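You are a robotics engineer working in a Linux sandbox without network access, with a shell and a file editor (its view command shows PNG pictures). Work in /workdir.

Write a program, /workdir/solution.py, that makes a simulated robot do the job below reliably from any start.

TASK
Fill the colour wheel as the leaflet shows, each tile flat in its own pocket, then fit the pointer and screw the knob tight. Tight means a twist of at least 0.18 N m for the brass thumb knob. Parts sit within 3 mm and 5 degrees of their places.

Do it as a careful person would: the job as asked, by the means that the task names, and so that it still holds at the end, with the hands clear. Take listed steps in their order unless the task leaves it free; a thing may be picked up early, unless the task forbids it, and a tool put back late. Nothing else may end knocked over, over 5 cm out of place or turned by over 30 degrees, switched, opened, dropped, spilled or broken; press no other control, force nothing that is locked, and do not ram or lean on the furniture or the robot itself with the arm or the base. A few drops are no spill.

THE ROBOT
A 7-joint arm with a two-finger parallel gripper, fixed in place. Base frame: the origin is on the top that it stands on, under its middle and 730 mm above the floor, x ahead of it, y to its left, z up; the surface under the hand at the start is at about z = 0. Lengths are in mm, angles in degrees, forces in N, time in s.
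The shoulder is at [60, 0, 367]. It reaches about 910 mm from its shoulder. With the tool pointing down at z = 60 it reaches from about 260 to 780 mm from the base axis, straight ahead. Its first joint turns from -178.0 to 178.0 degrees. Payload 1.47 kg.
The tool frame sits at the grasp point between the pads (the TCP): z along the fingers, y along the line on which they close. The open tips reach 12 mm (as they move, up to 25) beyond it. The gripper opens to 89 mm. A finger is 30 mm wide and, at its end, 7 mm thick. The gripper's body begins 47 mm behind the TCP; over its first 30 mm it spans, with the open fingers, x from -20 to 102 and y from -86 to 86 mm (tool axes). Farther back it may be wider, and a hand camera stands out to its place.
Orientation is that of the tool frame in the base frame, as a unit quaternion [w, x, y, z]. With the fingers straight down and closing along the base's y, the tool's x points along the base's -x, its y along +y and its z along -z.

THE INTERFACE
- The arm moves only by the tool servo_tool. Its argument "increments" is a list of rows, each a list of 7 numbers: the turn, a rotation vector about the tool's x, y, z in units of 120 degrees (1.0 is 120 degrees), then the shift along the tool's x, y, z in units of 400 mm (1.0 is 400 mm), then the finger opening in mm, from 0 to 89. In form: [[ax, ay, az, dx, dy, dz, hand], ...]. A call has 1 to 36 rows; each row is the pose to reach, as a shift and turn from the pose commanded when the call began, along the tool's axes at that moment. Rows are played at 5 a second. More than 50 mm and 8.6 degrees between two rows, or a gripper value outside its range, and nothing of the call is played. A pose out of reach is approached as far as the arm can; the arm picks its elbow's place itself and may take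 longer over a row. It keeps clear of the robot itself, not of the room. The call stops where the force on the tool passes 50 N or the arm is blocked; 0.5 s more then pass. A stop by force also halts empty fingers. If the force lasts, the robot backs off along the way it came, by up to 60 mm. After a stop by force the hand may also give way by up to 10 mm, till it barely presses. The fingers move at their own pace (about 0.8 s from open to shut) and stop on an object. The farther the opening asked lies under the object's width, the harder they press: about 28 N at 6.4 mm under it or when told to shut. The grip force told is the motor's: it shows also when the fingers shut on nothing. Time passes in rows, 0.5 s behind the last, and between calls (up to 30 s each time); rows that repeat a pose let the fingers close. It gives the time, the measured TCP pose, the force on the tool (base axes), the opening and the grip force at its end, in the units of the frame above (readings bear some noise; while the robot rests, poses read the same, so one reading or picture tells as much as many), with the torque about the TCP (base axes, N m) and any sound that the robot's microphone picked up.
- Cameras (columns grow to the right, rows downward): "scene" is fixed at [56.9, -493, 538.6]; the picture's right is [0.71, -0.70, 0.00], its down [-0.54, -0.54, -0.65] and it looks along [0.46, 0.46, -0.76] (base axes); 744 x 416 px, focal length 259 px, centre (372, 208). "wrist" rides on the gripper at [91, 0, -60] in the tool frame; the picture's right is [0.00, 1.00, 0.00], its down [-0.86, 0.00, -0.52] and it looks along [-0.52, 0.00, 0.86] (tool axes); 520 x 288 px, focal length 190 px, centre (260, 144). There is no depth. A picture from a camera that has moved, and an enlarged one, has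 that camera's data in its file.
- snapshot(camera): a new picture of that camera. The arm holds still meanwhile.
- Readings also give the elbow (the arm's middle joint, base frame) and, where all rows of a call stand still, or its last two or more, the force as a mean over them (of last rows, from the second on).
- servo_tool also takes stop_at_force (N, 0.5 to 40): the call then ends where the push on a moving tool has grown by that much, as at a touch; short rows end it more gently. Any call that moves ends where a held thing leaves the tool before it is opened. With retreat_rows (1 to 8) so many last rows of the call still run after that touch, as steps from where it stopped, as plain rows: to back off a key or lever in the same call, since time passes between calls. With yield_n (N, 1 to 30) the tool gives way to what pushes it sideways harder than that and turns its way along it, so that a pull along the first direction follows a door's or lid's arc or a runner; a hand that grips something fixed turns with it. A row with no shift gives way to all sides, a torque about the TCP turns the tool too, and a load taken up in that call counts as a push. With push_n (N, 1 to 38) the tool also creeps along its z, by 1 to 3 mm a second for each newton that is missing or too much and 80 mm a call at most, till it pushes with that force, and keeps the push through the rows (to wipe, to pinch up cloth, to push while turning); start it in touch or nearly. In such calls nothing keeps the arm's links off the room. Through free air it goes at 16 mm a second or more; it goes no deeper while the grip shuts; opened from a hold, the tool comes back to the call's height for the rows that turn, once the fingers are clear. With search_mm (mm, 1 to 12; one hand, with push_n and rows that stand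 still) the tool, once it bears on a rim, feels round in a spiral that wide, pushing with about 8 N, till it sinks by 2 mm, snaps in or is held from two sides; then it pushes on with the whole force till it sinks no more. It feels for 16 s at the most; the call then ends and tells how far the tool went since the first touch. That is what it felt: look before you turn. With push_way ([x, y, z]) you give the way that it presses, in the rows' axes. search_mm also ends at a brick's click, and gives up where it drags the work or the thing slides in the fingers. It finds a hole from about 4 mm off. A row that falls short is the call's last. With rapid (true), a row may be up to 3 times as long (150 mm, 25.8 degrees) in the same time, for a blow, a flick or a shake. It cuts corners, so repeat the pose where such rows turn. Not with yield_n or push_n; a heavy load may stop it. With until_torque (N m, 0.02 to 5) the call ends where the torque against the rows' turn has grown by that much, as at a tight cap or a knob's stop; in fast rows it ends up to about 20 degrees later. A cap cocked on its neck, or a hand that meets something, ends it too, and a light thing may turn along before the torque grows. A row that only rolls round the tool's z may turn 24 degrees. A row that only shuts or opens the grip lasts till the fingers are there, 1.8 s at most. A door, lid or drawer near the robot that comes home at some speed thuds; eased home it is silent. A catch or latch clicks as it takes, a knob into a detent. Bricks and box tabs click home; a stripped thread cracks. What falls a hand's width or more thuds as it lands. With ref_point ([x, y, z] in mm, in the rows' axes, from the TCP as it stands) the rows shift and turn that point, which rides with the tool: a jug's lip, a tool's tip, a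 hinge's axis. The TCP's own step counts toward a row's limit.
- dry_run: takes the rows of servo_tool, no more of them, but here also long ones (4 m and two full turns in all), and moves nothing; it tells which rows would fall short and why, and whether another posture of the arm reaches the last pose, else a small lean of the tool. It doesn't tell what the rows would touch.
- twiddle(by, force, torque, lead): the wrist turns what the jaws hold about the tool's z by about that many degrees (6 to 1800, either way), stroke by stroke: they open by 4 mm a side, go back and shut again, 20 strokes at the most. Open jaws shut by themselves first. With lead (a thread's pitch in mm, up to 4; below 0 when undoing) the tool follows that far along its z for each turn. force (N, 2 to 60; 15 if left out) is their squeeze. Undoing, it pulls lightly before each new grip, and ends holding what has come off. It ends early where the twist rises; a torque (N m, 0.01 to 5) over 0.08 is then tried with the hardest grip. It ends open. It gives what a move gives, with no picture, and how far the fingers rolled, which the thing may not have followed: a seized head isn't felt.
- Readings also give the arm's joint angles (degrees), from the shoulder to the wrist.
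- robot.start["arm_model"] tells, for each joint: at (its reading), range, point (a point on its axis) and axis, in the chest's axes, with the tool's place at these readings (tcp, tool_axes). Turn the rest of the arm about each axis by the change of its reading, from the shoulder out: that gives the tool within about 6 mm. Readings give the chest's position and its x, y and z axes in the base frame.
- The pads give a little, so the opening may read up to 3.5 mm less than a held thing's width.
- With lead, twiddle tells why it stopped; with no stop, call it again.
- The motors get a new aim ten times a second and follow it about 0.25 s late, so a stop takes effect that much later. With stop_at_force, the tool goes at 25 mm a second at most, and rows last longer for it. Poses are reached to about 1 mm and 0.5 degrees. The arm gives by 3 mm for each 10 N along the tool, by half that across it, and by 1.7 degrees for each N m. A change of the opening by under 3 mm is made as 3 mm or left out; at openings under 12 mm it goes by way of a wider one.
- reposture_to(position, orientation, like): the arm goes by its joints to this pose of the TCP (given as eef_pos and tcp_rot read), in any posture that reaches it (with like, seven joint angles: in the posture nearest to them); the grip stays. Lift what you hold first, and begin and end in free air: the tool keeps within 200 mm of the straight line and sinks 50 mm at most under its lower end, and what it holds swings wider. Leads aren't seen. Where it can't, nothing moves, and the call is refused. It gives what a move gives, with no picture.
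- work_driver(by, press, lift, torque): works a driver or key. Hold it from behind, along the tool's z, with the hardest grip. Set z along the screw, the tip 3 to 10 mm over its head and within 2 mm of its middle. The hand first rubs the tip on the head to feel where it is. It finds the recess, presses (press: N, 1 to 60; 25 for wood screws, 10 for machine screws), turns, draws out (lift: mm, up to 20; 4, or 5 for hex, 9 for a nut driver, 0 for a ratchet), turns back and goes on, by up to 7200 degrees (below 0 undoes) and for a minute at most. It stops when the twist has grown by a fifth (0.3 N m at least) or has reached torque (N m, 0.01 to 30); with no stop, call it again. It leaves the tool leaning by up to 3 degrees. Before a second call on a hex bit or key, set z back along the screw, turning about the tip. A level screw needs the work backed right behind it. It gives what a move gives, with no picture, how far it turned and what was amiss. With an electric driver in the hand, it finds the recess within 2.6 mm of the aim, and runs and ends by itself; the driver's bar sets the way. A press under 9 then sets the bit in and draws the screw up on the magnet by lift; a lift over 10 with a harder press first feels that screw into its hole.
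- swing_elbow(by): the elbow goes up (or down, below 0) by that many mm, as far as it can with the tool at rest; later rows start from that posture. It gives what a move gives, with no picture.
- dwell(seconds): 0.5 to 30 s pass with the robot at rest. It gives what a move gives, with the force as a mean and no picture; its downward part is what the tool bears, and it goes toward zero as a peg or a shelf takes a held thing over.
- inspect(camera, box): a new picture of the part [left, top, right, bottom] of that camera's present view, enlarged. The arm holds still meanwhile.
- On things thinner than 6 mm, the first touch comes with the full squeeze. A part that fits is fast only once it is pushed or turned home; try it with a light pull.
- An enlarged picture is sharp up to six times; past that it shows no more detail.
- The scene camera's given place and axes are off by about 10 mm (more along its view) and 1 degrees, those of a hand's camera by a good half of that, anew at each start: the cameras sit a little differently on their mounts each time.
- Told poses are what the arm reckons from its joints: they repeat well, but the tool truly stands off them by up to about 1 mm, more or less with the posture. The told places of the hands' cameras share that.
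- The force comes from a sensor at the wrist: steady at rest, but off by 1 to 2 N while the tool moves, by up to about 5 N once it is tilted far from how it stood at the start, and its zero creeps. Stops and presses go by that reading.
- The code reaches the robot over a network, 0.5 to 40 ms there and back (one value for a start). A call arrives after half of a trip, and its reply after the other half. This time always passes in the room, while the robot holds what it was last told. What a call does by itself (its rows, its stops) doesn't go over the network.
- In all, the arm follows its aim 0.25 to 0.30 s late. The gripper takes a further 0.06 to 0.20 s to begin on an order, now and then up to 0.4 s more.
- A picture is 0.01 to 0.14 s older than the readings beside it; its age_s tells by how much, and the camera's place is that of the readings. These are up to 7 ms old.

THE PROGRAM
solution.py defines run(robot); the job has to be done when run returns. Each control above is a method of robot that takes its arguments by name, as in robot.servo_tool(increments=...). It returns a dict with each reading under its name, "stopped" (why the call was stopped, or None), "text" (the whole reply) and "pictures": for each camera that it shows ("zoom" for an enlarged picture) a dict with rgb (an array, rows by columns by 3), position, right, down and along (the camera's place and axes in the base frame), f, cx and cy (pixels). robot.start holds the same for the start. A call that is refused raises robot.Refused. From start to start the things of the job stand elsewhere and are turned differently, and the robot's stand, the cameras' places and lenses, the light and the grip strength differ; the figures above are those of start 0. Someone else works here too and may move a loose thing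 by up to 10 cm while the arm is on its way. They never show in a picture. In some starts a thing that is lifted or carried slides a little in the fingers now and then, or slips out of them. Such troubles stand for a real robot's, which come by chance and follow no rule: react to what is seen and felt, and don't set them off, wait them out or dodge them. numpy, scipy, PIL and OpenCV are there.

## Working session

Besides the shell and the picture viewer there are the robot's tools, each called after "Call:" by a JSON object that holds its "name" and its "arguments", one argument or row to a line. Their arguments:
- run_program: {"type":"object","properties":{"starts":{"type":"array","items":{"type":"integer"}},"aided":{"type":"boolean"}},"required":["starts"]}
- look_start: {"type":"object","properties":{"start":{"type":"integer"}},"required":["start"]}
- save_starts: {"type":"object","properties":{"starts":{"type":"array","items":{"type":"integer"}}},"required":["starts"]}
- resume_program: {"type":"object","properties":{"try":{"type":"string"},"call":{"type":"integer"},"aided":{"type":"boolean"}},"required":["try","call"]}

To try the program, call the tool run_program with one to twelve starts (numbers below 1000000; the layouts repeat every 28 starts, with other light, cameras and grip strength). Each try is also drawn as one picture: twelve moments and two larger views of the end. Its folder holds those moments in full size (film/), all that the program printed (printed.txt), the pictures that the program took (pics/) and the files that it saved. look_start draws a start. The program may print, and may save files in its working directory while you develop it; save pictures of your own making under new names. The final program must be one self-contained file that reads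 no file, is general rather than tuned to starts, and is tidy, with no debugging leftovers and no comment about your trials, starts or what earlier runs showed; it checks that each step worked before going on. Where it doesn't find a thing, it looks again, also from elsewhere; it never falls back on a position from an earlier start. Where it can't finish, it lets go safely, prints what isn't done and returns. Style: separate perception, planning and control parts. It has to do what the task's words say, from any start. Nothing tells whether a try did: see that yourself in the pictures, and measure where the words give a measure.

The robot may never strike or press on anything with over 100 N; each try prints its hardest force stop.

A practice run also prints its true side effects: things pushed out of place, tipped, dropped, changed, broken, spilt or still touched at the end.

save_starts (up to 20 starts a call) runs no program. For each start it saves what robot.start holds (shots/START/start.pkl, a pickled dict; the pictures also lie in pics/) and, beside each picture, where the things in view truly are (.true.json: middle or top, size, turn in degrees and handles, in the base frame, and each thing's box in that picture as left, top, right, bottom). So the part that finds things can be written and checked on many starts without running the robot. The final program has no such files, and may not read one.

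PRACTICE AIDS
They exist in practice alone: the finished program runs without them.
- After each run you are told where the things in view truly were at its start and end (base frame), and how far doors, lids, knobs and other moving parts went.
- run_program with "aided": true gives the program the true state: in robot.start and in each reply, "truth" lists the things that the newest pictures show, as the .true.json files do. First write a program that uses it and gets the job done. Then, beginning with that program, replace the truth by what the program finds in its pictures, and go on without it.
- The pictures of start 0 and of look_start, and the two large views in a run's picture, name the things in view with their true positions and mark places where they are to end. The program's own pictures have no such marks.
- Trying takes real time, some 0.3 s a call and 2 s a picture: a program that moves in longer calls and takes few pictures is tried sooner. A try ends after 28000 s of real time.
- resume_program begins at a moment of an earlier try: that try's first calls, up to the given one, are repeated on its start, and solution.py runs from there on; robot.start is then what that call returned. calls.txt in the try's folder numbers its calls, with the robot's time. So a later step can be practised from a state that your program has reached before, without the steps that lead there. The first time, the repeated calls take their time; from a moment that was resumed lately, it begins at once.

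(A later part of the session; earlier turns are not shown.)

```bash
cd /workdir; ls; cat dev/xlib.py; cat dev/ef.py
```

```text
dev
pics
runs
shots
solution.py
start0
import numpy as np, pickle, time
from scipy.spatial.transform import Rotation as Rot
def q2R(q): return Rot.from_quat([q[1],q[2],q[3],q[0]]).as_matrix()
def Rz(a): return Rot.from_euler('z',a,degrees=True).as_matrix()
def Ry(a): return Rot.from_euler('y',a,degrees=True).as_matrix()
def Rx(a): return Rot.from_euler('x',a,degrees=True).as_matrix()
def down(yaw,tilt=0,roll=0):
    # yaw: azimuth of the tool's x (camera side)
    return Rz(yaw)@np.diag([1,-1,-1.])@Ry(tilt)@Rx(roll)
class X:
    def __init__(s,robot):
        s.r=robot; s.log=[]; s.upd(robot.start); s.hand=s.last['opening']
    def upd(s,r):
        s.last=r; s.p=np.array(r['eef_pos']); s.R=q2R(r['tcp_rot']); s.q=np.array(r['joint angles'])
        return r
    def rows(s,p,R,hand=None,step=45,turn=8,hold=1):
        if hand is not None: s.hand=hand
        d=s.R.T@(np.array(p,float)-s.p); w=Rot.from_matrix(s.R.T@R).as_rotvec(degrees=True)
        n=int(max(1,np.ceil(np.linalg.norm(d)/step),np.ceil(np.linalg.norm(w)/turn)))
        rows=[[*map(float,w*k/n/120),*map(float,d*k/n/400),float(s.hand)] for k in range(1,n+1)]
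        return rows+[rows[-1]]*hold
    def go(s,p,R,hand=None,step=45,turn=8,hold=1,**kw):
        r=s.upd(s.r.servo_tool(increments=s.rows(p,R,hand,step,turn,hold),**kw))
        e=np.degrees(Rot.from_matrix(s.R.T@R).magnitude())
        print('go',np.round(p,1),'err',np.round(s.p-p,1),round(e,2),'q',s.q,'F',r['wrist_force'],'op',r['opening'],r['stopped'] or '')
        return r
    def cam(s):
        if not hasattr(s,'mount'):
            st=s.r.start; c=st['pictures']['wrist']; R=q2R(st['tcp_rot'])
            s.mount=(R.T@(c['position']-st['eef_pos']),R.T@np.array([c['right'],c['down'],c['along']]).T)
        return s.p+s.R@s.mount[0], s.R@s.mount[1]
    def zoom(s,P,size,tag=''):
        c,Rc=s.cam(); v=Rc.T@(np.array(P)-c); u=260+190.4*v[0]/v[2]; w=144+190.4*v[1]/v[2]
        h=max(24,min(144,190.4*size/2/v[2])); wd=h*520/288
        u=np.clip(u,wd,520-wd); w=np.clip(w,h,288-h)
        r=s.r.inspect(camera='wrist',box=[int(u-wd),int(w-h),int(u+wd),int(w+h)])
        s.log.append(dict(tag=tag,pic=r['pictures']['zoom'],p=s.p,R=s.R,q=s.q,op=s.last['opening']))
    def snap(s,cam='wrist',tag=''):
        r=s.r.snapshot(camera=cam)
        s.log.append(dict(tag=tag,pic=r['pictures'][cam],p=s.p,R=s.R,q=s.q,op=s.last['opening']))
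    def szoom(s,P,size,tag=''):
        c=s.r.start['pictures']['scene']; Rc=np.array([c['right'],c['down'],c['along']]).T
        v=Rc.T@(np.array(P)-c['position']); u=372+c['f']*v[0]/v[2]; w=208+c['f']*v[1]/v[2]
        h=max(35,min(208,c['f']*size/2/v[2])); wd=h*744/416
        u=np.clip(u,wd,744-wd); w=np.clip(w,h,416-h)
        r=s.r.inspect(camera='scene',box=[int(u-wd),int(w-h),int(u+wd),int(w+h)])
        s.log.append(dict(tag=tag,pic=r['pictures']['zoom'],p=s.p,R=s.R,q=s.q,op=s.last['opening']))
    def save(s): pickle.dump(s.log,open('log.pkl','wb'))
PT=np.array([[60,0,367],[60,0,367],[60,0,660],[112.5,0,660],[35,0,1002.5],[35,0,1002.5],[-41,0,1099.5]],float)
AX=np.array([[0,0,1],[0,1,0]]*3+[[0,0,1]],float)
def fk(q):
    R=np.eye(3);t=np.zeros(3);P=[];A=[]
    for i in range(7):
        P.append(R@PT[i]+t);A.append(R@AX[i])
        r=Rot.from_rotvec(AX[i]*np.radians(q[i])).as_matrix()
        t=t+R@(PT[i]-r@PT[i]);R=R@r
    return R@np.array([-41,0,1249.3])+t,R@np.diag([-1,-1,1.]),np.array(P),np.array(A)
def ik(p,R):
    p=np.array(p,float)
    az=np.degrees(np.arctan2(p[1],p[0]-60));yaw=np.degrees(np.arctan2(R[1,0],R[0,0]))
    q=np.array([az,20,0,120,0,40,(az-yaw+180)%360-180.])
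    W=np.array([0,0,1,0,.3,0,0.])
    for it in range(100):
        a,Ra,P,A=fk(q)
        e=np.r_[(p-a)/300,Rot.from_matrix(R@Ra.T).as_rotvec()]
        J=np.vstack([np.cross(A,a-P).T/300,A.T])
        dq=np.linalg.solve(J.T@J+np.diag(W)*1e-4+1e-3*np.eye(7),J.T@e-1e-4*W*np.radians(q))
        q=q+np.degrees(dq/max(1,abs(dq).max()/.3))
    return q,np.linalg.norm(e)*300
def R2q(R):
    x,y,z,w=Rot.from_matrix(R).as_quat();return [float(w),float(x),float(y),float(z)]
def jump(s,p,R):
    q,e=ik(p,R);t=s.last['time_s']
    try: r=s.upd(s.r.reposture_to(position=[float(v) for v in p],orientation=R2q(R),like=[float(v) for v in q]))
    except s.r.Refused as ex: print('refused',np.round(p),np.round(q),round(e,1),ex);return False
    print('jump',np.round(p),'err',np.round(s.p-p,1),'want',np.round(q),'got',np.round(s.q),'dt',round(r['time_s']-t,1),r['stopped'] or '');return True
X.jump=jump
import pickle,numpy as np,cv2
from scipy.spatial.transform import Rotation as Rot
from scipy.optimize import least_squares
np.set_printoptions(precision=2,suppress=True,linewidth=150)
def Rz(a): return Rot.from_euler('z',a,degrees=True).as_matrix()
def rv(v): return Rot.from_rotvec(v,degrees=True).as_matrix()
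def campose(pic,m):
    Rc=np.array([pic['right'],pic['down'],pic['along']]).T
    return pic['position']+Rc@m[:3], Rc@rv(m[3:6])
def proj(pic,m,P):
    c,Rc=campose(pic,m); v=(P-c)@Rc
    return np.stack([pic['cx']+pic['f']*v[:,0]/v[:,2]-.5,pic['cy']+pic['f']*v[:,1]/v[:,2]-.5],1)
def seg(a,b,n,inset=0.1):
    a=np.array(a,float);b=np.array(b,float);t=np.linspace(inset,1-inset,n)[:,None]
    return np.hstack([a+(b-a)*t,np.tile((b-a)/np.linalg.norm(b-a),(n,1))])
def arc(r,a0,a1,z,n,c=(0,0)):
    a=np.radians(np.linspace(a0,a1,n));s=np.sign(a1-a0)
    return np.stack([c[0]+r*np.cos(a),c[1]+r*np.sin(a),z+0*a,-s*np.sin(a),s*np.cos(a),0*a],1)
def xf(E,R,t=0): return np.hstack([E[:,:3]@R.T+t,E[:,3:]@R.T])
def measure(pic,m,E,rng,pol=None,thr=4):
    uv=proj(pic,m,E[:,:3]);t=proj(pic,m,E[:,:3]+E[:,3:]*.1)-uv;t/=np.linalg.norm(t,axis=1)[:,None]
    n=np.stack([-t[:,1],t[:,0]],1)
    s=np.arange(-rng-1,rng+1.01,.5);im=pic['rgb'].astype('f4');prof=0
    for k in (-1.5,0,1.5):
        q=uv[:,None]+n[:,None]*s[None,:,None]+k*t[:,None]
        prof=prof+cv2.remap(im,q[...,0].astype('f4'),q[...,1].astype('f4'),cv2.INTER_CUBIC,borderMode=cv2.BORDER_REPLICATE)/3
    g=prof[:,2:]-prof[:,:-2];s=s[1:-1]
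    g=np.linalg.norm(g,axis=2)/1.73 if pol is None else g.mean(2)*pol
    k=np.argmax((g*np.exp(-.5*(s/rng)**2))[:,1:-1],1)+1;i=np.arange(len(k))
    a,b,c=g[i,k-1],g[i,k],g[i,k+1]
    d=s[k]+.5*np.clip(.5*(a-c)/np.minimum(a-2*b+c,-1e-6),-1,1)
    H,W=im.shape[:2]
    ok=(b>thr)&(b>=a)&(b>=c)&(uv[:,0]>3)&(uv[:,0]<W-4)&(uv[:,1]>3)&(uv[:,1]<H-4)
    return uv+n*d[:,None],n,ok
def draw(pic,m,E,sc=2,col=(0,255,0),im=None):
    if im is None: im=cv2.resize(pic['rgb'][...,::-1],None,fx=sc,fy=sc,interpolation=cv2.INTER_CUBIC)
    for u in (proj(pic,m,E[:,:3])+.5)*sc-.5:
        if abs(u).max()<1e4: cv2.circle(im,(int(u[0]*16),int(u[1]*16)),12,col,-1,cv2.LINE_AA,4)
    return im
def fit(pics,model,x,free,ranges,pol=None,prior=None):
    """model(x,i)->(mount, E)"""
    x=dict(x)
    for rng in ranges:
        M=[measure(p,*model(x,i),rng if np.isscalar(rng) else rng[i],pol) for i,p in enumerate(pics)]
        def res(v):
            y={**x,**dict(zip(free,v))};r=[]
            for i,p in enumerate(pics):
                m,E=model(y,i);q,n,ok=M[i]
                r.append(((proj(p,m,E[:,:3])-q)*n).sum(1)[ok])
            if prior: r.append(prior(y))
            return np.concatenate(r)
        s=least_squares(res,[x[k] for k in free],loss='soft_l1',f_scale=.4)
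        x.update(zip(free,s.x))
    print('n',len(s.fun),'med',np.median(abs(s.fun)).round(3))
    return x
def show(x): print({k:round(float(v),2) for k,v in x.items()})
```

```bash
cd /workdir; cat dev/g1.py; echo ------; cat dev/g4.py; echo -----; cat dev/g6.py; echo ----; cat dev/rect.py dev/mt.py; ls runs runs/*
```

```text
import sys;sys.path.insert(0,'dev')
from ef import *
L=pickle.load(open('runs/006_start3/log.pkl','rb'))
def wheel(x):
    z=x['z'];E=[arc(x['Ro'],0,357,z,120)];h=x['h']
    for k in range(12):
        e=[arc(x['Ri'],12,-12,z,6)]
        for s in (1,-1):
            w=xf(seg((80,-s*h,z),(125,-s*h,z),6) if s<0 else seg((125,-s*h,z),(80,-s*h,z),6),Rz(15*s))
            e.append(xf(w,np.eye(3))*[1,1,1,-1,-1,-1])
        e.append(seg((x['a']+x['h2'],-19,z),(x['a']+x['h2'],19,z),6))
        e.append(seg((x['a']-x['h2'],19,z),(x['a']-x['h2'],-19,z),6))
        E.append(xf(np.vstack(e),Rz(30*k)))
    for k in range(6):
        e=[seg((x['hex'],-10,z),(x['hex'],10,z),5)]
        e.append(xf(seg((25,-x['h3'],z),(74,-x['h3'],z),8),Rz(30)))
        e.append(xf(seg((74,x['h3'],z),(25,x['h3'],z),8),Rz(30)))
        E.append(xf(np.vstack(e),Rz(60*k)))
    return xf(np.vstack(E),Rz(x['yaw']),np.array([x['x'],x['y'],0]))
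x=dict(z=30,Ro=135,Ri=126,h=1.2,h2=1.2,h3=1.2,a=76.5,hex=19.5,yaw=0,x=310,y=255,m0=5.5,m1=0,m2=0,m3=0,m4=0,m5=0)
x['m0']=-5.5
pics=[l['pic'] for l in L[:16:2]]
mm=lambda x:np.array([x[f'm{i}'] for i in range(6)])
for sg in (1,-1):
    x['m0']=sg*5.5
    print(sg,[measure(p,mm(x),wheel(x),3,-1)[2].mean().round(2) for p in pics],[measure(p,mm(x),wheel(x),3,1)[2].mean().round(2) for p in pics])
x['m0']=-5.5
rim=lambda x,i:(mm(x),wheel(x)[:120])
x=fit(pics,rim,x,['m0','m1','m2','m3','m4'],[8,6,4,3],pol=-1,prior=lambda y:mm(y)/[5,5,5,.5,.5,.5]);show(x)
mod=lambda x,i:(mm(x),wheel(x))
x=fit(pics,mod,x,['m0','m1','m2','m3','m4','m5','yaw','x','y'],[3,2,2],pol=-1);show(x)
x=fit(pics,mod,x,['m0','m1','m2','m3','m4','m5','yaw','x','y','z','Ri','h','h2','h3','a','hex'],[2,1.5,1.5],pol=-1);show(x)
pickle.dump(x,open('dev/x1.pkl','wb'))
for i,p in enumerate(pics):
    y=fit([p],mod,x,['x','y','z','yaw'],[2,1.5],pol=-1);print([round(y[k]-x[k],2) for k in ['x','y','z','yaw']])
cv2.imwrite('dev/a.png',np.vstack([draw(L[i]['pic'],mm(x),wheel(x)) for i in (2,3)]))
------
import sys;sys.path.insert(0,'dev')
from ef import *
from rect import rect
src=open('dev/g1.py').read();exec(src[src.index('def wheel'):src.index('x=dict')])
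L=pickle.load(open('runs/007_start3/log.pkl','rb'));L6=pickle.load(open('runs/006_start3/log.pkl','rb'))
x=pickle.load(open('dev/x2.pkl','rb'))
mm=lambda x:np.array([x[f'm{i}'] for i in range(6)])
dz=9.5
x['m1']+=dz*.517;x['m2']-=dz*.856;x['z']+=dz
pickle.dump(x,open('dev/x3.pkl','wb'))
m=mm(x)
def outline(kind,c):
    g=1.2+c;s15,c15=np.sin(np.radians(15)),np.cos(np.radians(15))
    if kind==0:
        a=77.8+c;y0=(a*s15-g)/c15;R=127-c;am=15-np.degrees(np.arcsin(g/R))
        an=np.radians(np.linspace(-am,am,7))
        return np.vstack([[a,-y0],np.c_[R*np.cos(an),R*np.sin(an)],[a,y0]])
    a=19.6+c;y0=(a*.5-g)/.866;A=75.4-c
    p=np.array([[a,y0],[A*.866+g*.5,A*.5-g*.866],[A,A*s15/c15]])
    return np.vstack([p*[1,-1],p[::-1]])
def tile(kind,y,i,pic,vis):
    O=outline(kind,y['c']);R=Rz(y[f'a{i}']);t=np.array([y[f'x{i}'],y[f'y{i}'],y[f'z{i}']]);k0=np.array([(102,48)[kind],0])
    O=O-k0;E=[];t0=y['t']
    cam=vis
    for a,b in zip(O,np.roll(O,-1,0)):
        n=max(2,int(np.linalg.norm(b-a)/3));d=b-a;nrm=np.array([d[1],-d[0]])
        E.append(seg((*a,t0),(*b,t0),n,.15))
        if nrm@(cam[:2]-a)/np.linalg.norm(nrm)>20: E.append(seg((*a,0),(*b,0),n,.15))
    an=np.degrees(np.arctan2(cam[1],cam[0]))
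    E.append(arc(y['r'],an+100,an+260,y['h'],14,(y['k'],0)))
    E.append(arc(y['r'],an-80,an+80,t0,14,(y['k'],0)))
    return xf(np.vstack(E),R,t)
ims=[]
for kind,pics,C,a in ((0,[L[13],L[14],L6[16]],(271,450),2),(1,[L[15],L[16],L6[18]],(350,450),-13)):
    pics=[l['pic'] for l in pics]
    y=dict(c=1,t=7.5,r=7,h=25,k=-1)
    for i in range(3): y.update({f'x{i}':C[0],f'y{i}':C[1],f'z{i}':12,f'a{i}':a+1})
    vis=[Rz(-a)@(p['position']-[*C,12]) for p in pics]
    mod=lambda y,i:(m,tile(kind,y,i,pics[i],vis[i]))
    fr=[k+str(i) for k in 'xya' for i in range(3)]
    y=fit(pics,mod,y,fr,[14,8,5]);y=fit(pics,mod,y,fr+['z0','z1','z2','t','k'],[4,3]);y=fit(pics,mod,y,fr+['z0','z1','z2','t','k','r','h'],[4,3,2]);show(y)
    ims.append(np.hstack([draw(pics[i],*mod(y,i))[:,220:820] for i in range(2)]))
cv2.imwrite('dev/a.png',np.vstack(ims))
# pocket depth
p=L[6]['pic'];y=fit([p],lambda x,i:(mm(x),wheel(x)),x,['x','y','z','yaw'],[5,3,2,1.5],pol=-1)
y.update(d=6,rr=100,r=13.5)
y=fit([p],lambda y,i:(m,xf(arc(y['r'],0,350,y['z']-y['d'],36,(y['rr'],0)),Rz(120+y['yaw']),np.array([y['x'],y['y'],0]))),y,['d','r','rr'],[8,4,2]);show(y)
-----
import sys;sys.path.insert(0,'dev')
src4=open('dev/g4.py').read()
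exec(src4[:src4.index('ims=[]')])
def ptr(y,i):
    cam=vis[i];an=np.degrees(np.arctan2(cam[1],cam[0]));E=[arc(y['R'],0,350,y['zh'],30),arc(y['rb'],0,340,y['zh'],16)]
    for sx in (1,-1):
        for sy in (1,-1):
            near=sy*cam[1]>25
            E.append(seg((sx*12,sy*y['w0'],y['zb'] if near else y['zt']),(sx*90,sy*y['w1'],y['zb'] if near else y['zt']),16,.08))
        E.append(seg((sx*y['L'],-.2,y['zt']),(sx*y['L'],.2,y['zt']),2))
    if abs(cam[1])>25: 
        E.append(arc(y['R'],an-35,an+35,y['zz'],10))
    j=i//2
    return xf(np.vstack(E),Rz(y['a0']),np.array([y[f'x{j}'],y[f'y{j}'],0]))
idx=[7,8,9,10,11,12];pics=[L[i]['pic'] for i in idx]
y=dict(R=12,rb=3.4,zh=31,zt=22,zb=18,zz=17,w0=6.4,w1=.7,a0=91,L=96)
for j in range(3): y.update({f'x{j}':435.5,f'y{j}':543.5})
vis=[Rz(-90)@(p['position']-[440,535,25]) for p in pics]
mod=lambda y,i:(m,ptr(y,i))
y=fit(pics,mod,y,['x0','y0','x1','y1','x2','y2','a0'],[14,8,5])
y=fit(pics,mod,y,list(y),[6,4,3,2],prior=lambda y:np.array([y['x0']-y['x1'],y['x0']-y['x2'],y['y0']-y['y1'],y['y0']-y['y2']])*3);show(y)
cv2.imwrite('dev/a.png',np.vstack([draw(pics[i],*mod(y,i))[100:460] for i in (2,3,5)]))
----
import pickle,numpy as np,cv2
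def rect(pic,C,half,res,z,pose=None):
    c,Rc=pose if pose else (pic['position'],np.array([pic['right'],pic['down'],pic['along']]).T)
    g=np.arange(-half,half,res)
    X,Y=np.meshgrid(C[0]+g,C[1]-g)
    v=(np.stack([X,Y,np.full_like(X,z)],-1)-c)@Rc
    u=pic['cx']+pic['f']*v[...,0]/v[...,2]-.5;w=pic['cy']+pic['f']*v[...,1]/v[...,2]-.5
    return cv2.remap(pic['rgb'],u.astype('f4'),w.astype('f4'),cv2.INTER_CUBIC)
if __name__=='__main__':
    L=pickle.load(open('runs/006_start3/log.pkl','rb'))
    a=rect(L[14]['pic'],[310,255],150,0.3,30)
    for k in range(0,1000,100):
        cv2.line(a,(k,495),(k,505),(255,0,0));cv2.line(a,(495,k),(505,k),(255,0,0))
    cv2.imwrite('dev/a.png',a[...,::-1])
import sys,cv2,numpy as np,glob
# mt.py out cols files...
out=sys.argv[1];cols=int(sys.argv[2]);fs=sys.argv[3:]
ims=[]
for f in fs:
    im=cv2.imread(f)
    if im.shape[1]!=520: im=cv2.resize(im,(520,288),interpolation=cv2.INTER_AREA)
    cv2.putText(im,f.split('/')[-1][:-4],(3,14),0,0.45,(255,0,255),1);ims.append(im)
while len(ims)%cols: ims.append(np.zeros_like(ims[0]))
cv2.imwrite(out,np.vstack([np.hstack(ims[i:i+cols]) for i in range(0,len(ims),cols)]))
runs:
002_start1
004_start3
005_start1
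006_start3
007_start3
008_start3
009_start3
010_start1
010_start11
010_start12
010_start20
010_start24
010_start6
011_start24
012_start24

runs/002_start1:
pics

runs/004_start3:
calls.txt
film
film.png
pics
printed.txt
solution.py

runs/005_start1:
calls.txt
film
film.png
pics
printed.txt
solution.py

runs/006_start3:
calls.txt
film
film.png
log.pkl
pics
printed.txt
solution.py

runs/007_start3:
calls.txt
film
film.png
log.pkl
pics
printed.txt
solution.py

runs/008_start3:
calls.txt
film
film.png
pics
printed.txt
solution.py

runs/009_start3:
calls.txt
film
film.png
log.pkl
pics
printed.txt
solution.py

runs/010_start1:
calls.txt
film
film.png
log.pkl
pics
printed.txt
solution.py

runs/010_start11:
calls.txt
film
film.png
log.pkl
pics
printed.txt
solution.py

runs/010_start12:
calls.txt
film
film.png
log.pkl
pics
printed.txt
solution.py

runs/010_start20:
calls.txt
film
film.png
log.pkl
pics
printed.txt
solution.py

runs/010_start24:
calls.txt
film
film.png
log.pkl
pics
printed.txt
solution.py

runs/010_start6:
calls.txt
film
film.png
log.pkl
pics
printed.txt
solution.py

runs/011_start24:
calls.txt
film
film.png
log.pkl
pics
printed.txt
solution.py

runs/012_start24:
calls.txt
film
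film.png
pics
printed.txt
solution.py
```

View /workdir/start0/pics/000_scene.png

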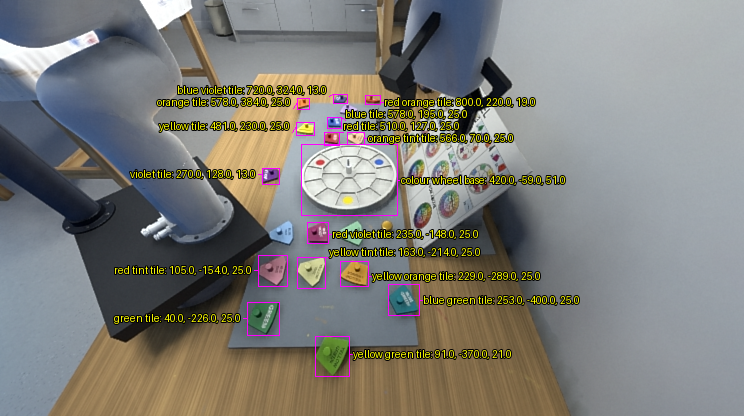

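View /workdir/start0/pics/000_wrist.png

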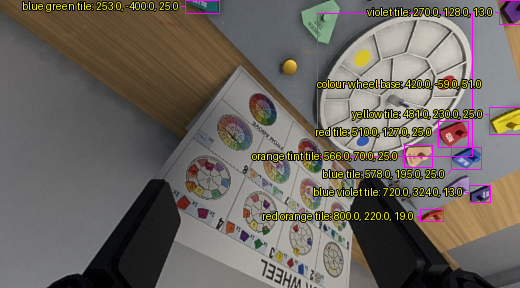

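```bash
cd /workdir; python - <<'E'
import pickle,cv2,numpy as np
ims=[]
for s in range(0,12):
    st=pickle.load(open(f'shots/{s}/start.pkl','rb'))
    im=st['pictures']['scene']['rgb'][...,::-1].copy()[40:,100:620]
    cv2.putText(im,str(s),(3,20),0,0.7,(255,0,255),2);ims.append(im)
cv2.imwrite('dev/a.png',np.vstack([np.hstack(ims[i:i+3]) for i in range(0,12,3)]))
st=pickle.load(open('shots/0/start.pkl','rb'));print(st.keys());print(st['arm_model'])
import json;print(open('shots/0/pics/000_scene.true.json').read()[:900])
E
cat runs/009_start3/printed.txt | cut -c1-170 | head -60; python - <<'E'
import pickle
for r in ['006_start3','007_start3','009_start3','011_start24','010_start24']:
    L=pickle.load(open(f'/workdir/runs/{r}/log.pkl','rb'));print(r,[(i,l['tag']) for i,l in enumerate(L)])
E
```

```text
dict_keys(['stopped', 'text', 'time_s', 'eef_pos', 'tcp_rot', 'wrist_force', 'wrist_torque', 'opening', 'grasp_force', 'joint angles', 'elbow', 'chest position', 'chest axes', 'pictures', 'arm_model'])
{'at': [-49.2, -5.27, 4.69, 120.71, 0.48, 64.58, 135.22], 'range': [[-175.0, 175.0], [-116.0, 118.0], [-175.0, 175.0], [-3.0, 181.0], [-175.0, 175.0], [-95.0, 178.0], [-175.0, 175.0]], 'point': [[60.0, 0.0, 0.0], [60.0, 0.0, 0.0], [42.4, 20.4, 291.8], [79.7, -16.3, 296.6], [323.5, -256.9, 219.3], [323.5, -256.9, 219.3], [377.4, -310.4, 122.3]], 'axis': [[0.0, 0.0, 1.0], [0.757, 0.6534, 0.0], [-0.06, 0.0695, 0.9958], [0.7013, 0.7128, -0.0075], [0.6413, -0.6355, -0.4299], [0.7039, 0.7103, 0.0], [-0.0005, 0.0005, -1.0]], 'slides': [False, False, False, False, False, False, False], 'tcp': [377.3, -310.3, -27.5], 'tool_axes': [[-1.0, -0.0006, 0.0005], [-0.0006, 1.0, 0.0006], [-0.0005, 0.0005, -1.0]]}
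{"time_s": 0.0, "things": [{"name": "colour wheel base", "centre": [420.0, -59.0, 51.0], "size": [270.0, 270.0, 77.0], "yaw": 136.0, "tilt": 0, "foot_top_z": [12.0, 89.0], "box": [301, 144, 397, 215]}, {"name": "yellow tile", "centre": [481.0, 230.0, 25.0], "size": [61.0, 47.0, 25.0], "yaw": 122.0, "tilt": 0, "foot_top_z": [12.0, 37.0], "box": [296, 122, 314, 135]}, {"name": "yellow orange tile", "centre": [229.0, -289.0, 25.0], "size": [61.0, 47.0, 25.0], "yaw": 115.0, "tilt": 0, "foot_top_z": [12.0, 37.0], "box": [340, 261, 368, 286]}, {"name": "orange tile", "centre": [578.0, 384.0, 25.0], "size": [61.0, 47.0, 25.0], "yaw": 56.0, "tilt": 0, "foot_top_z": [12.0, 37.0], "box": [297, 98, 309, 109]}, {"name": "red orange tile", "centre": [800.0, 220.0, 19.0], "size": [61.0, 47.0, 25.0], "yaw": -69.0, "tilt": 16, "foot_top_z": [-1.0, 38.0], "box": [365, 95, 380, 104]}, {"name": "red tile",
jump [ 359 -128  162] err [-0.3  0.1 -0.6] want [-23.  -9.   0. 158.   0.  31.  67.] got [-20.  -8.  -3. 158.  -1.  30.  67.] dt 4.8 
go [ 359. -118.   92.] err [ 0.  -0.1  0.7] 0.23 q [-18.8   6.6  -2.4 159.1   1.5  14.5  67.1] F [-0.1, 0.5, -0.2] op 88.8 
go [ 359. -198.   62.] err [ 0.1 -0.7 -0.1] 0.49 q [-31.7  18.   -1.5 150.8   0.6  11.3  56.5] F [-0.1, 0.5, 0.2] op 88.8 
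go [ 359. -198.   62.] err [-0.2  0.3  0.7] 0.47 q [-52.1  18.6  14.2 150.4 -22.   12.1 -17.3] F [-0.2, 0.2, -0.5] op 88.8 
go [ 346.1 -213.3   62. ] err [ 0.2  0.  -0.4] 0.47 q [-24.8  18.2  -9.1 150.6  13.8  12.2  83.3] F [-0.1, 0.4, 0.1] op 88.8 
go [ 359 -198  162] err [0.  0.1 0.6] 0.37 q [-23.4  -3.  -10.3 151.8  -1.   30.7  57.1] F [-0.2, 0.4, 0.0] op 88.8 
jump [264. 450. 120.] err [-0.2  0.3 -0.5] want [ 66.  24.   0. 123.   0.  33. -26.] got [ 64.  24.   2. 123.  -2.  33. -25.] dt 2.5 
go [264.3 449.8  80. ] err [-0.3 -0.1 -0.1] 0.38 q [ 63.1  29.8   2.3 122.8  -1.6  27.3 -25.7] F [-0.1, 0.1, 0.0] op 40.0 
go [264.3 449.8  48. ] err [ 0.3 -0.4  0. ] 0.19 q [ 63.7  34.7   1.7 121.7  -2.6  23.7 -24.7] F [-0.4, 0.2, 0.2] op 40.0 
go [264.3 449.8  48. ] err [0.5 0.4 0.2] 0.26 q [ 63.7  34.7   1.7 121.8  -2.5  23.3 -24.5] F [-0.1, 0.0, 0.3] op 13.7 
27.8
go [264.3 449.8 130. ] err [-0.8 -0.1  0.7] 0.26 q [ 62.6  22.5   3.  123.5  -2.2  33.8 -24.6] F [-0.4, 0.1, 0.3] op 13.7 
go [262.2 172.3 130. ] err [-0.1  0.   0.5] 0.26 q [ 53.6 -12.7 -15.6 169.8  -9.1  23.1  76.8] F [-0.3, 0.7, -0.3] op 13.7 
go [262.2 172.3  82. ] err [ 0.2 -0.4 -0.2] 0.02 q [ 57.5   2.7 -15.5 169.5   5.3   7.9  66.7] F [-0.2, 0.4, -0.2] op 13.7 
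go [262.2 172.3  62. ] err [-0.1  0.   8.3] 0.12 q [ 54.3   6.7  -9.8 168.8  14.2   4.7  60.5] F [-0.2, 0.4, 1.0] op 13.7 stopped in row 6: the force on the tool changed 
time_s: 30.6
eef_pos: [262.2, 172.3, 70.3]
tcp_rot: [-0.001, 0.966, -0.259, 0.0]
wrist_force: [-0.2, 0.4, 1.0]
wrist_torque: [-0.08, -0.06, 0.0]
opening: 13.7
grasp_force: 27.7
joint angles: [54.3, 6.7, -9.8, 168.8, 14.2, 4.7, 60.5]
elbow: [117.0, 63.9, 651.9]
joints allow a turn about the tool's z of: [150.0, -300.0]
chest position: [-0.1, 0.1, 366.9]
chest axes: [[1.0, 0.0, 0.0], [0.0, 1.0, 0.0], [0.0, 0.0, 1.0]]
stopped in row 6: the force on the tool changed by as much as was asked; the commanded pose now lies on the row's line, as far along as the tool got
go [262.2 172.3  70.3] err [ 0.   0.  -0.1] 0.0 q [ 54.3   6.7  -9.8 168.8  14.2   4.7  60.5] F [-0.3, 0.3, 0.2] op 25.9 
go [262.2 172.3 130. ] err [0.2 0.2 0.5] 0.12 q [ 57.4 -13.1 -20.5 170.  -11.8  22.6  78.4] F [-0.3, 0.5, 0.2] op 25.9 
go [435 545 130] err [-0.2  0.7 -1.7] 0.36 q [ 54.6  51.5   1.4  73.5  -1.6  55.3 -33.8] F [0.1, 0.6, 0.1] op 50.0 
go [435 545  44] err [-0.5 -0.3 -0.2] 0.14 q [ 54.3  60.5   1.7  72.2  -2.2  47.3 -33.5] F [-0.4, 0.1, 0.1] op 50.0 
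go [435 545  44] err [-0.3 -0.2  0.2] 0.23 q [ 54.4  60.4   1.7  72.2  -2.1  47.3 -33.2] F [-0.5, 0.3, 0.2] op 24.1 
go [435 545 150] err [ 1.  -0.4  0.1] 0.28 q [ 54.9  49.3   0.6  73.8  -0.2  56.9 -34.4] F [-0.7, 0.4, -0.1] op 24.1 
go [310. 255. 150.] err [ 0.9 -0.1 -0.8] 0.32 q [ 45.   -0.3   0.4 151.8   0.4  28.7 -44.9] F [0.0, 0.5, 0.1] op 24.1 
go [310. 255. 118.] err [ 0.2 -0.3  0.5] 0.23 q [ 44.9   5.5   0.7 152.4  -0.9  22.1 -43.6] F [0.1, 0.9, 0.0] op 24.1 
006_start3 [(0, 'wheel'), (1, 'post'), (2, 'wheel'), (3, 'post'), (4, 'wheel'), (5, 'post'), (6, 'wheel'), (7, 'post'), (8, 'wheel'), (9, 'post'), (10, 'wheel'), (11, 'post'), (12, 'wheel'), (13, 'post'), (14, 'wheel'), (15, 'post'), (16, 'tile'), (17, 'tile'), (18, 'tile'), (19, 'tile'), (20, 'pointer'), (21, 'pointer'), (22, 'hand')]
007_start3 [(0, 'wheel'), (1, 'wheel'), (2, 'wheel'), (3, 'wheel'), (4, 'post'), (5, 'post'), (6, 'pocket'), (7, 'pointer'), (8, 'hub'), (9, 'pointer'), (10, 'hub'), (11, 'pointer'), (12, 'hub'), (13, 'tile'), (14, 'tile'), (15, 'tile'), (16, 'tile'), (17, ''), (18, '')]
009_start3 [(0, 'knob'), (1, 'knob'), (2, 'knob'), (3, 'knob'), (4, 'pre'), (5, 'open'), (6, 'shut'), (7, 'held'), (8, 'over'), (9, 'in'), (10, 'rel'), (11, 'after'), (12, 'open'), (13, 'shut'), (14, 'held'), (15, 'over')]
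011_start24 [(0, 'hand'), (1, ''), (2, 'hand'), (3, ''), (4, 'hand'), (5, ''), (6, 'hand'), (7, ''), (8, 'hand'), (9, ''), (10, ''), (11, ''), (12, '')]
010_start24 [(0, 'knob'), (1, 'knob'), (2, 'knob'), (3, 'knob')]
```

View /workdir/dev/a.png

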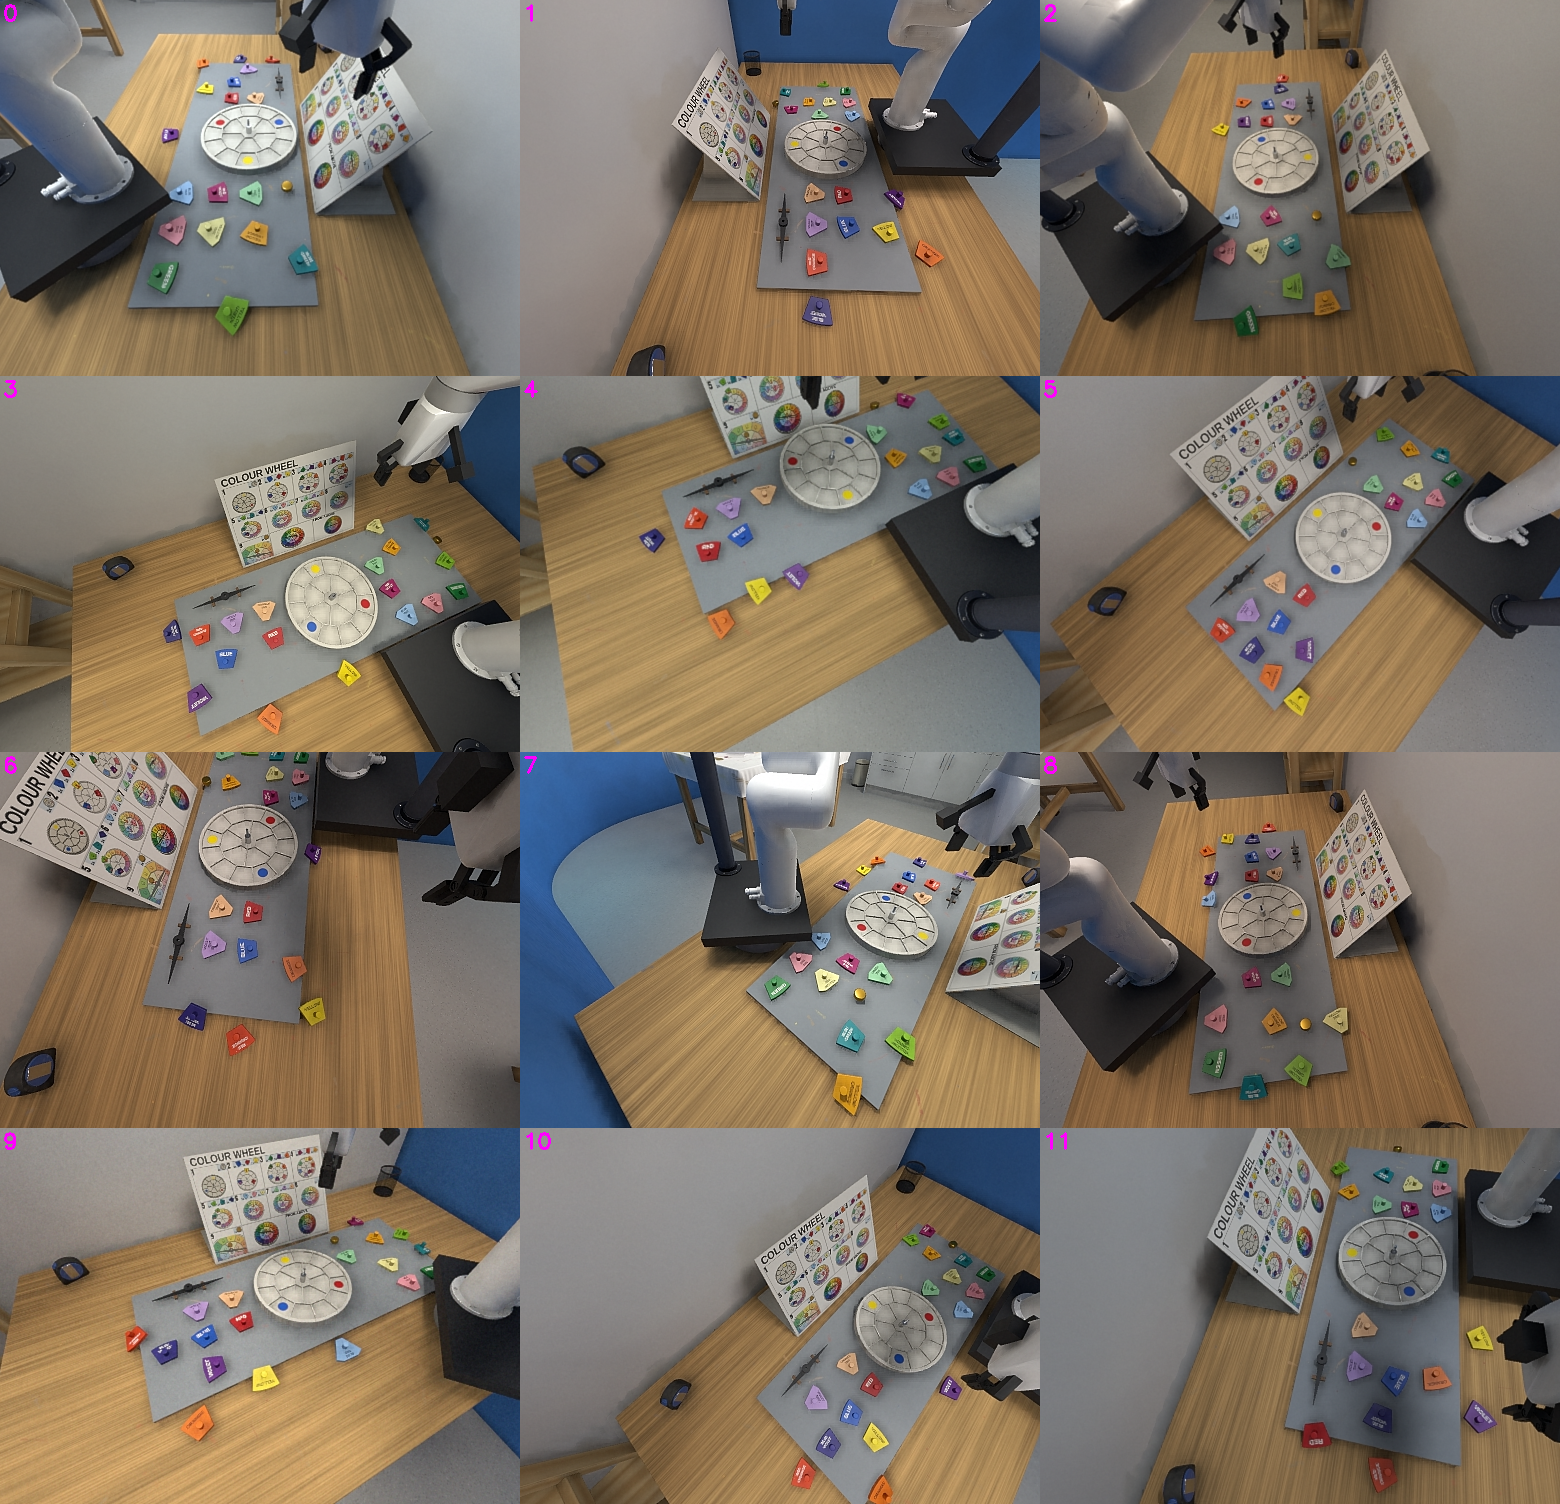

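```bash
cd /workdir; python - <<'E'
import pickle,cv2,numpy as np
ims=[]
for s in range(12,28):
    st=pickle.load(open(f'shots/{s}/start.pkl','rb'))
    im=cv2.resize(st['pictures']['scene']['rgb'][...,::-1].copy(),None,fx=.66,fy=.66,interpolation=cv2.INTER_AREA)
    cv2.putText(im,str(s),(3,20),0,0.7,(255,0,255),2);ims.append(im)
cv2.imwrite('dev/a.png',np.vstack([np.hstack(ims[i:i+4]) for i in range(0,16,4)]))
L=pickle.load(open('runs/009_start3/log.pkl','rb'))
ims=[l['pic']['rgb'][...,::-1] for l in L[1:16]]
cv2.imwrite('dev/b.png',np.vstack([np.hstack(ims[i:i+3]) for i in range(0,15,3)]))
E
```

```text
(no output)
```

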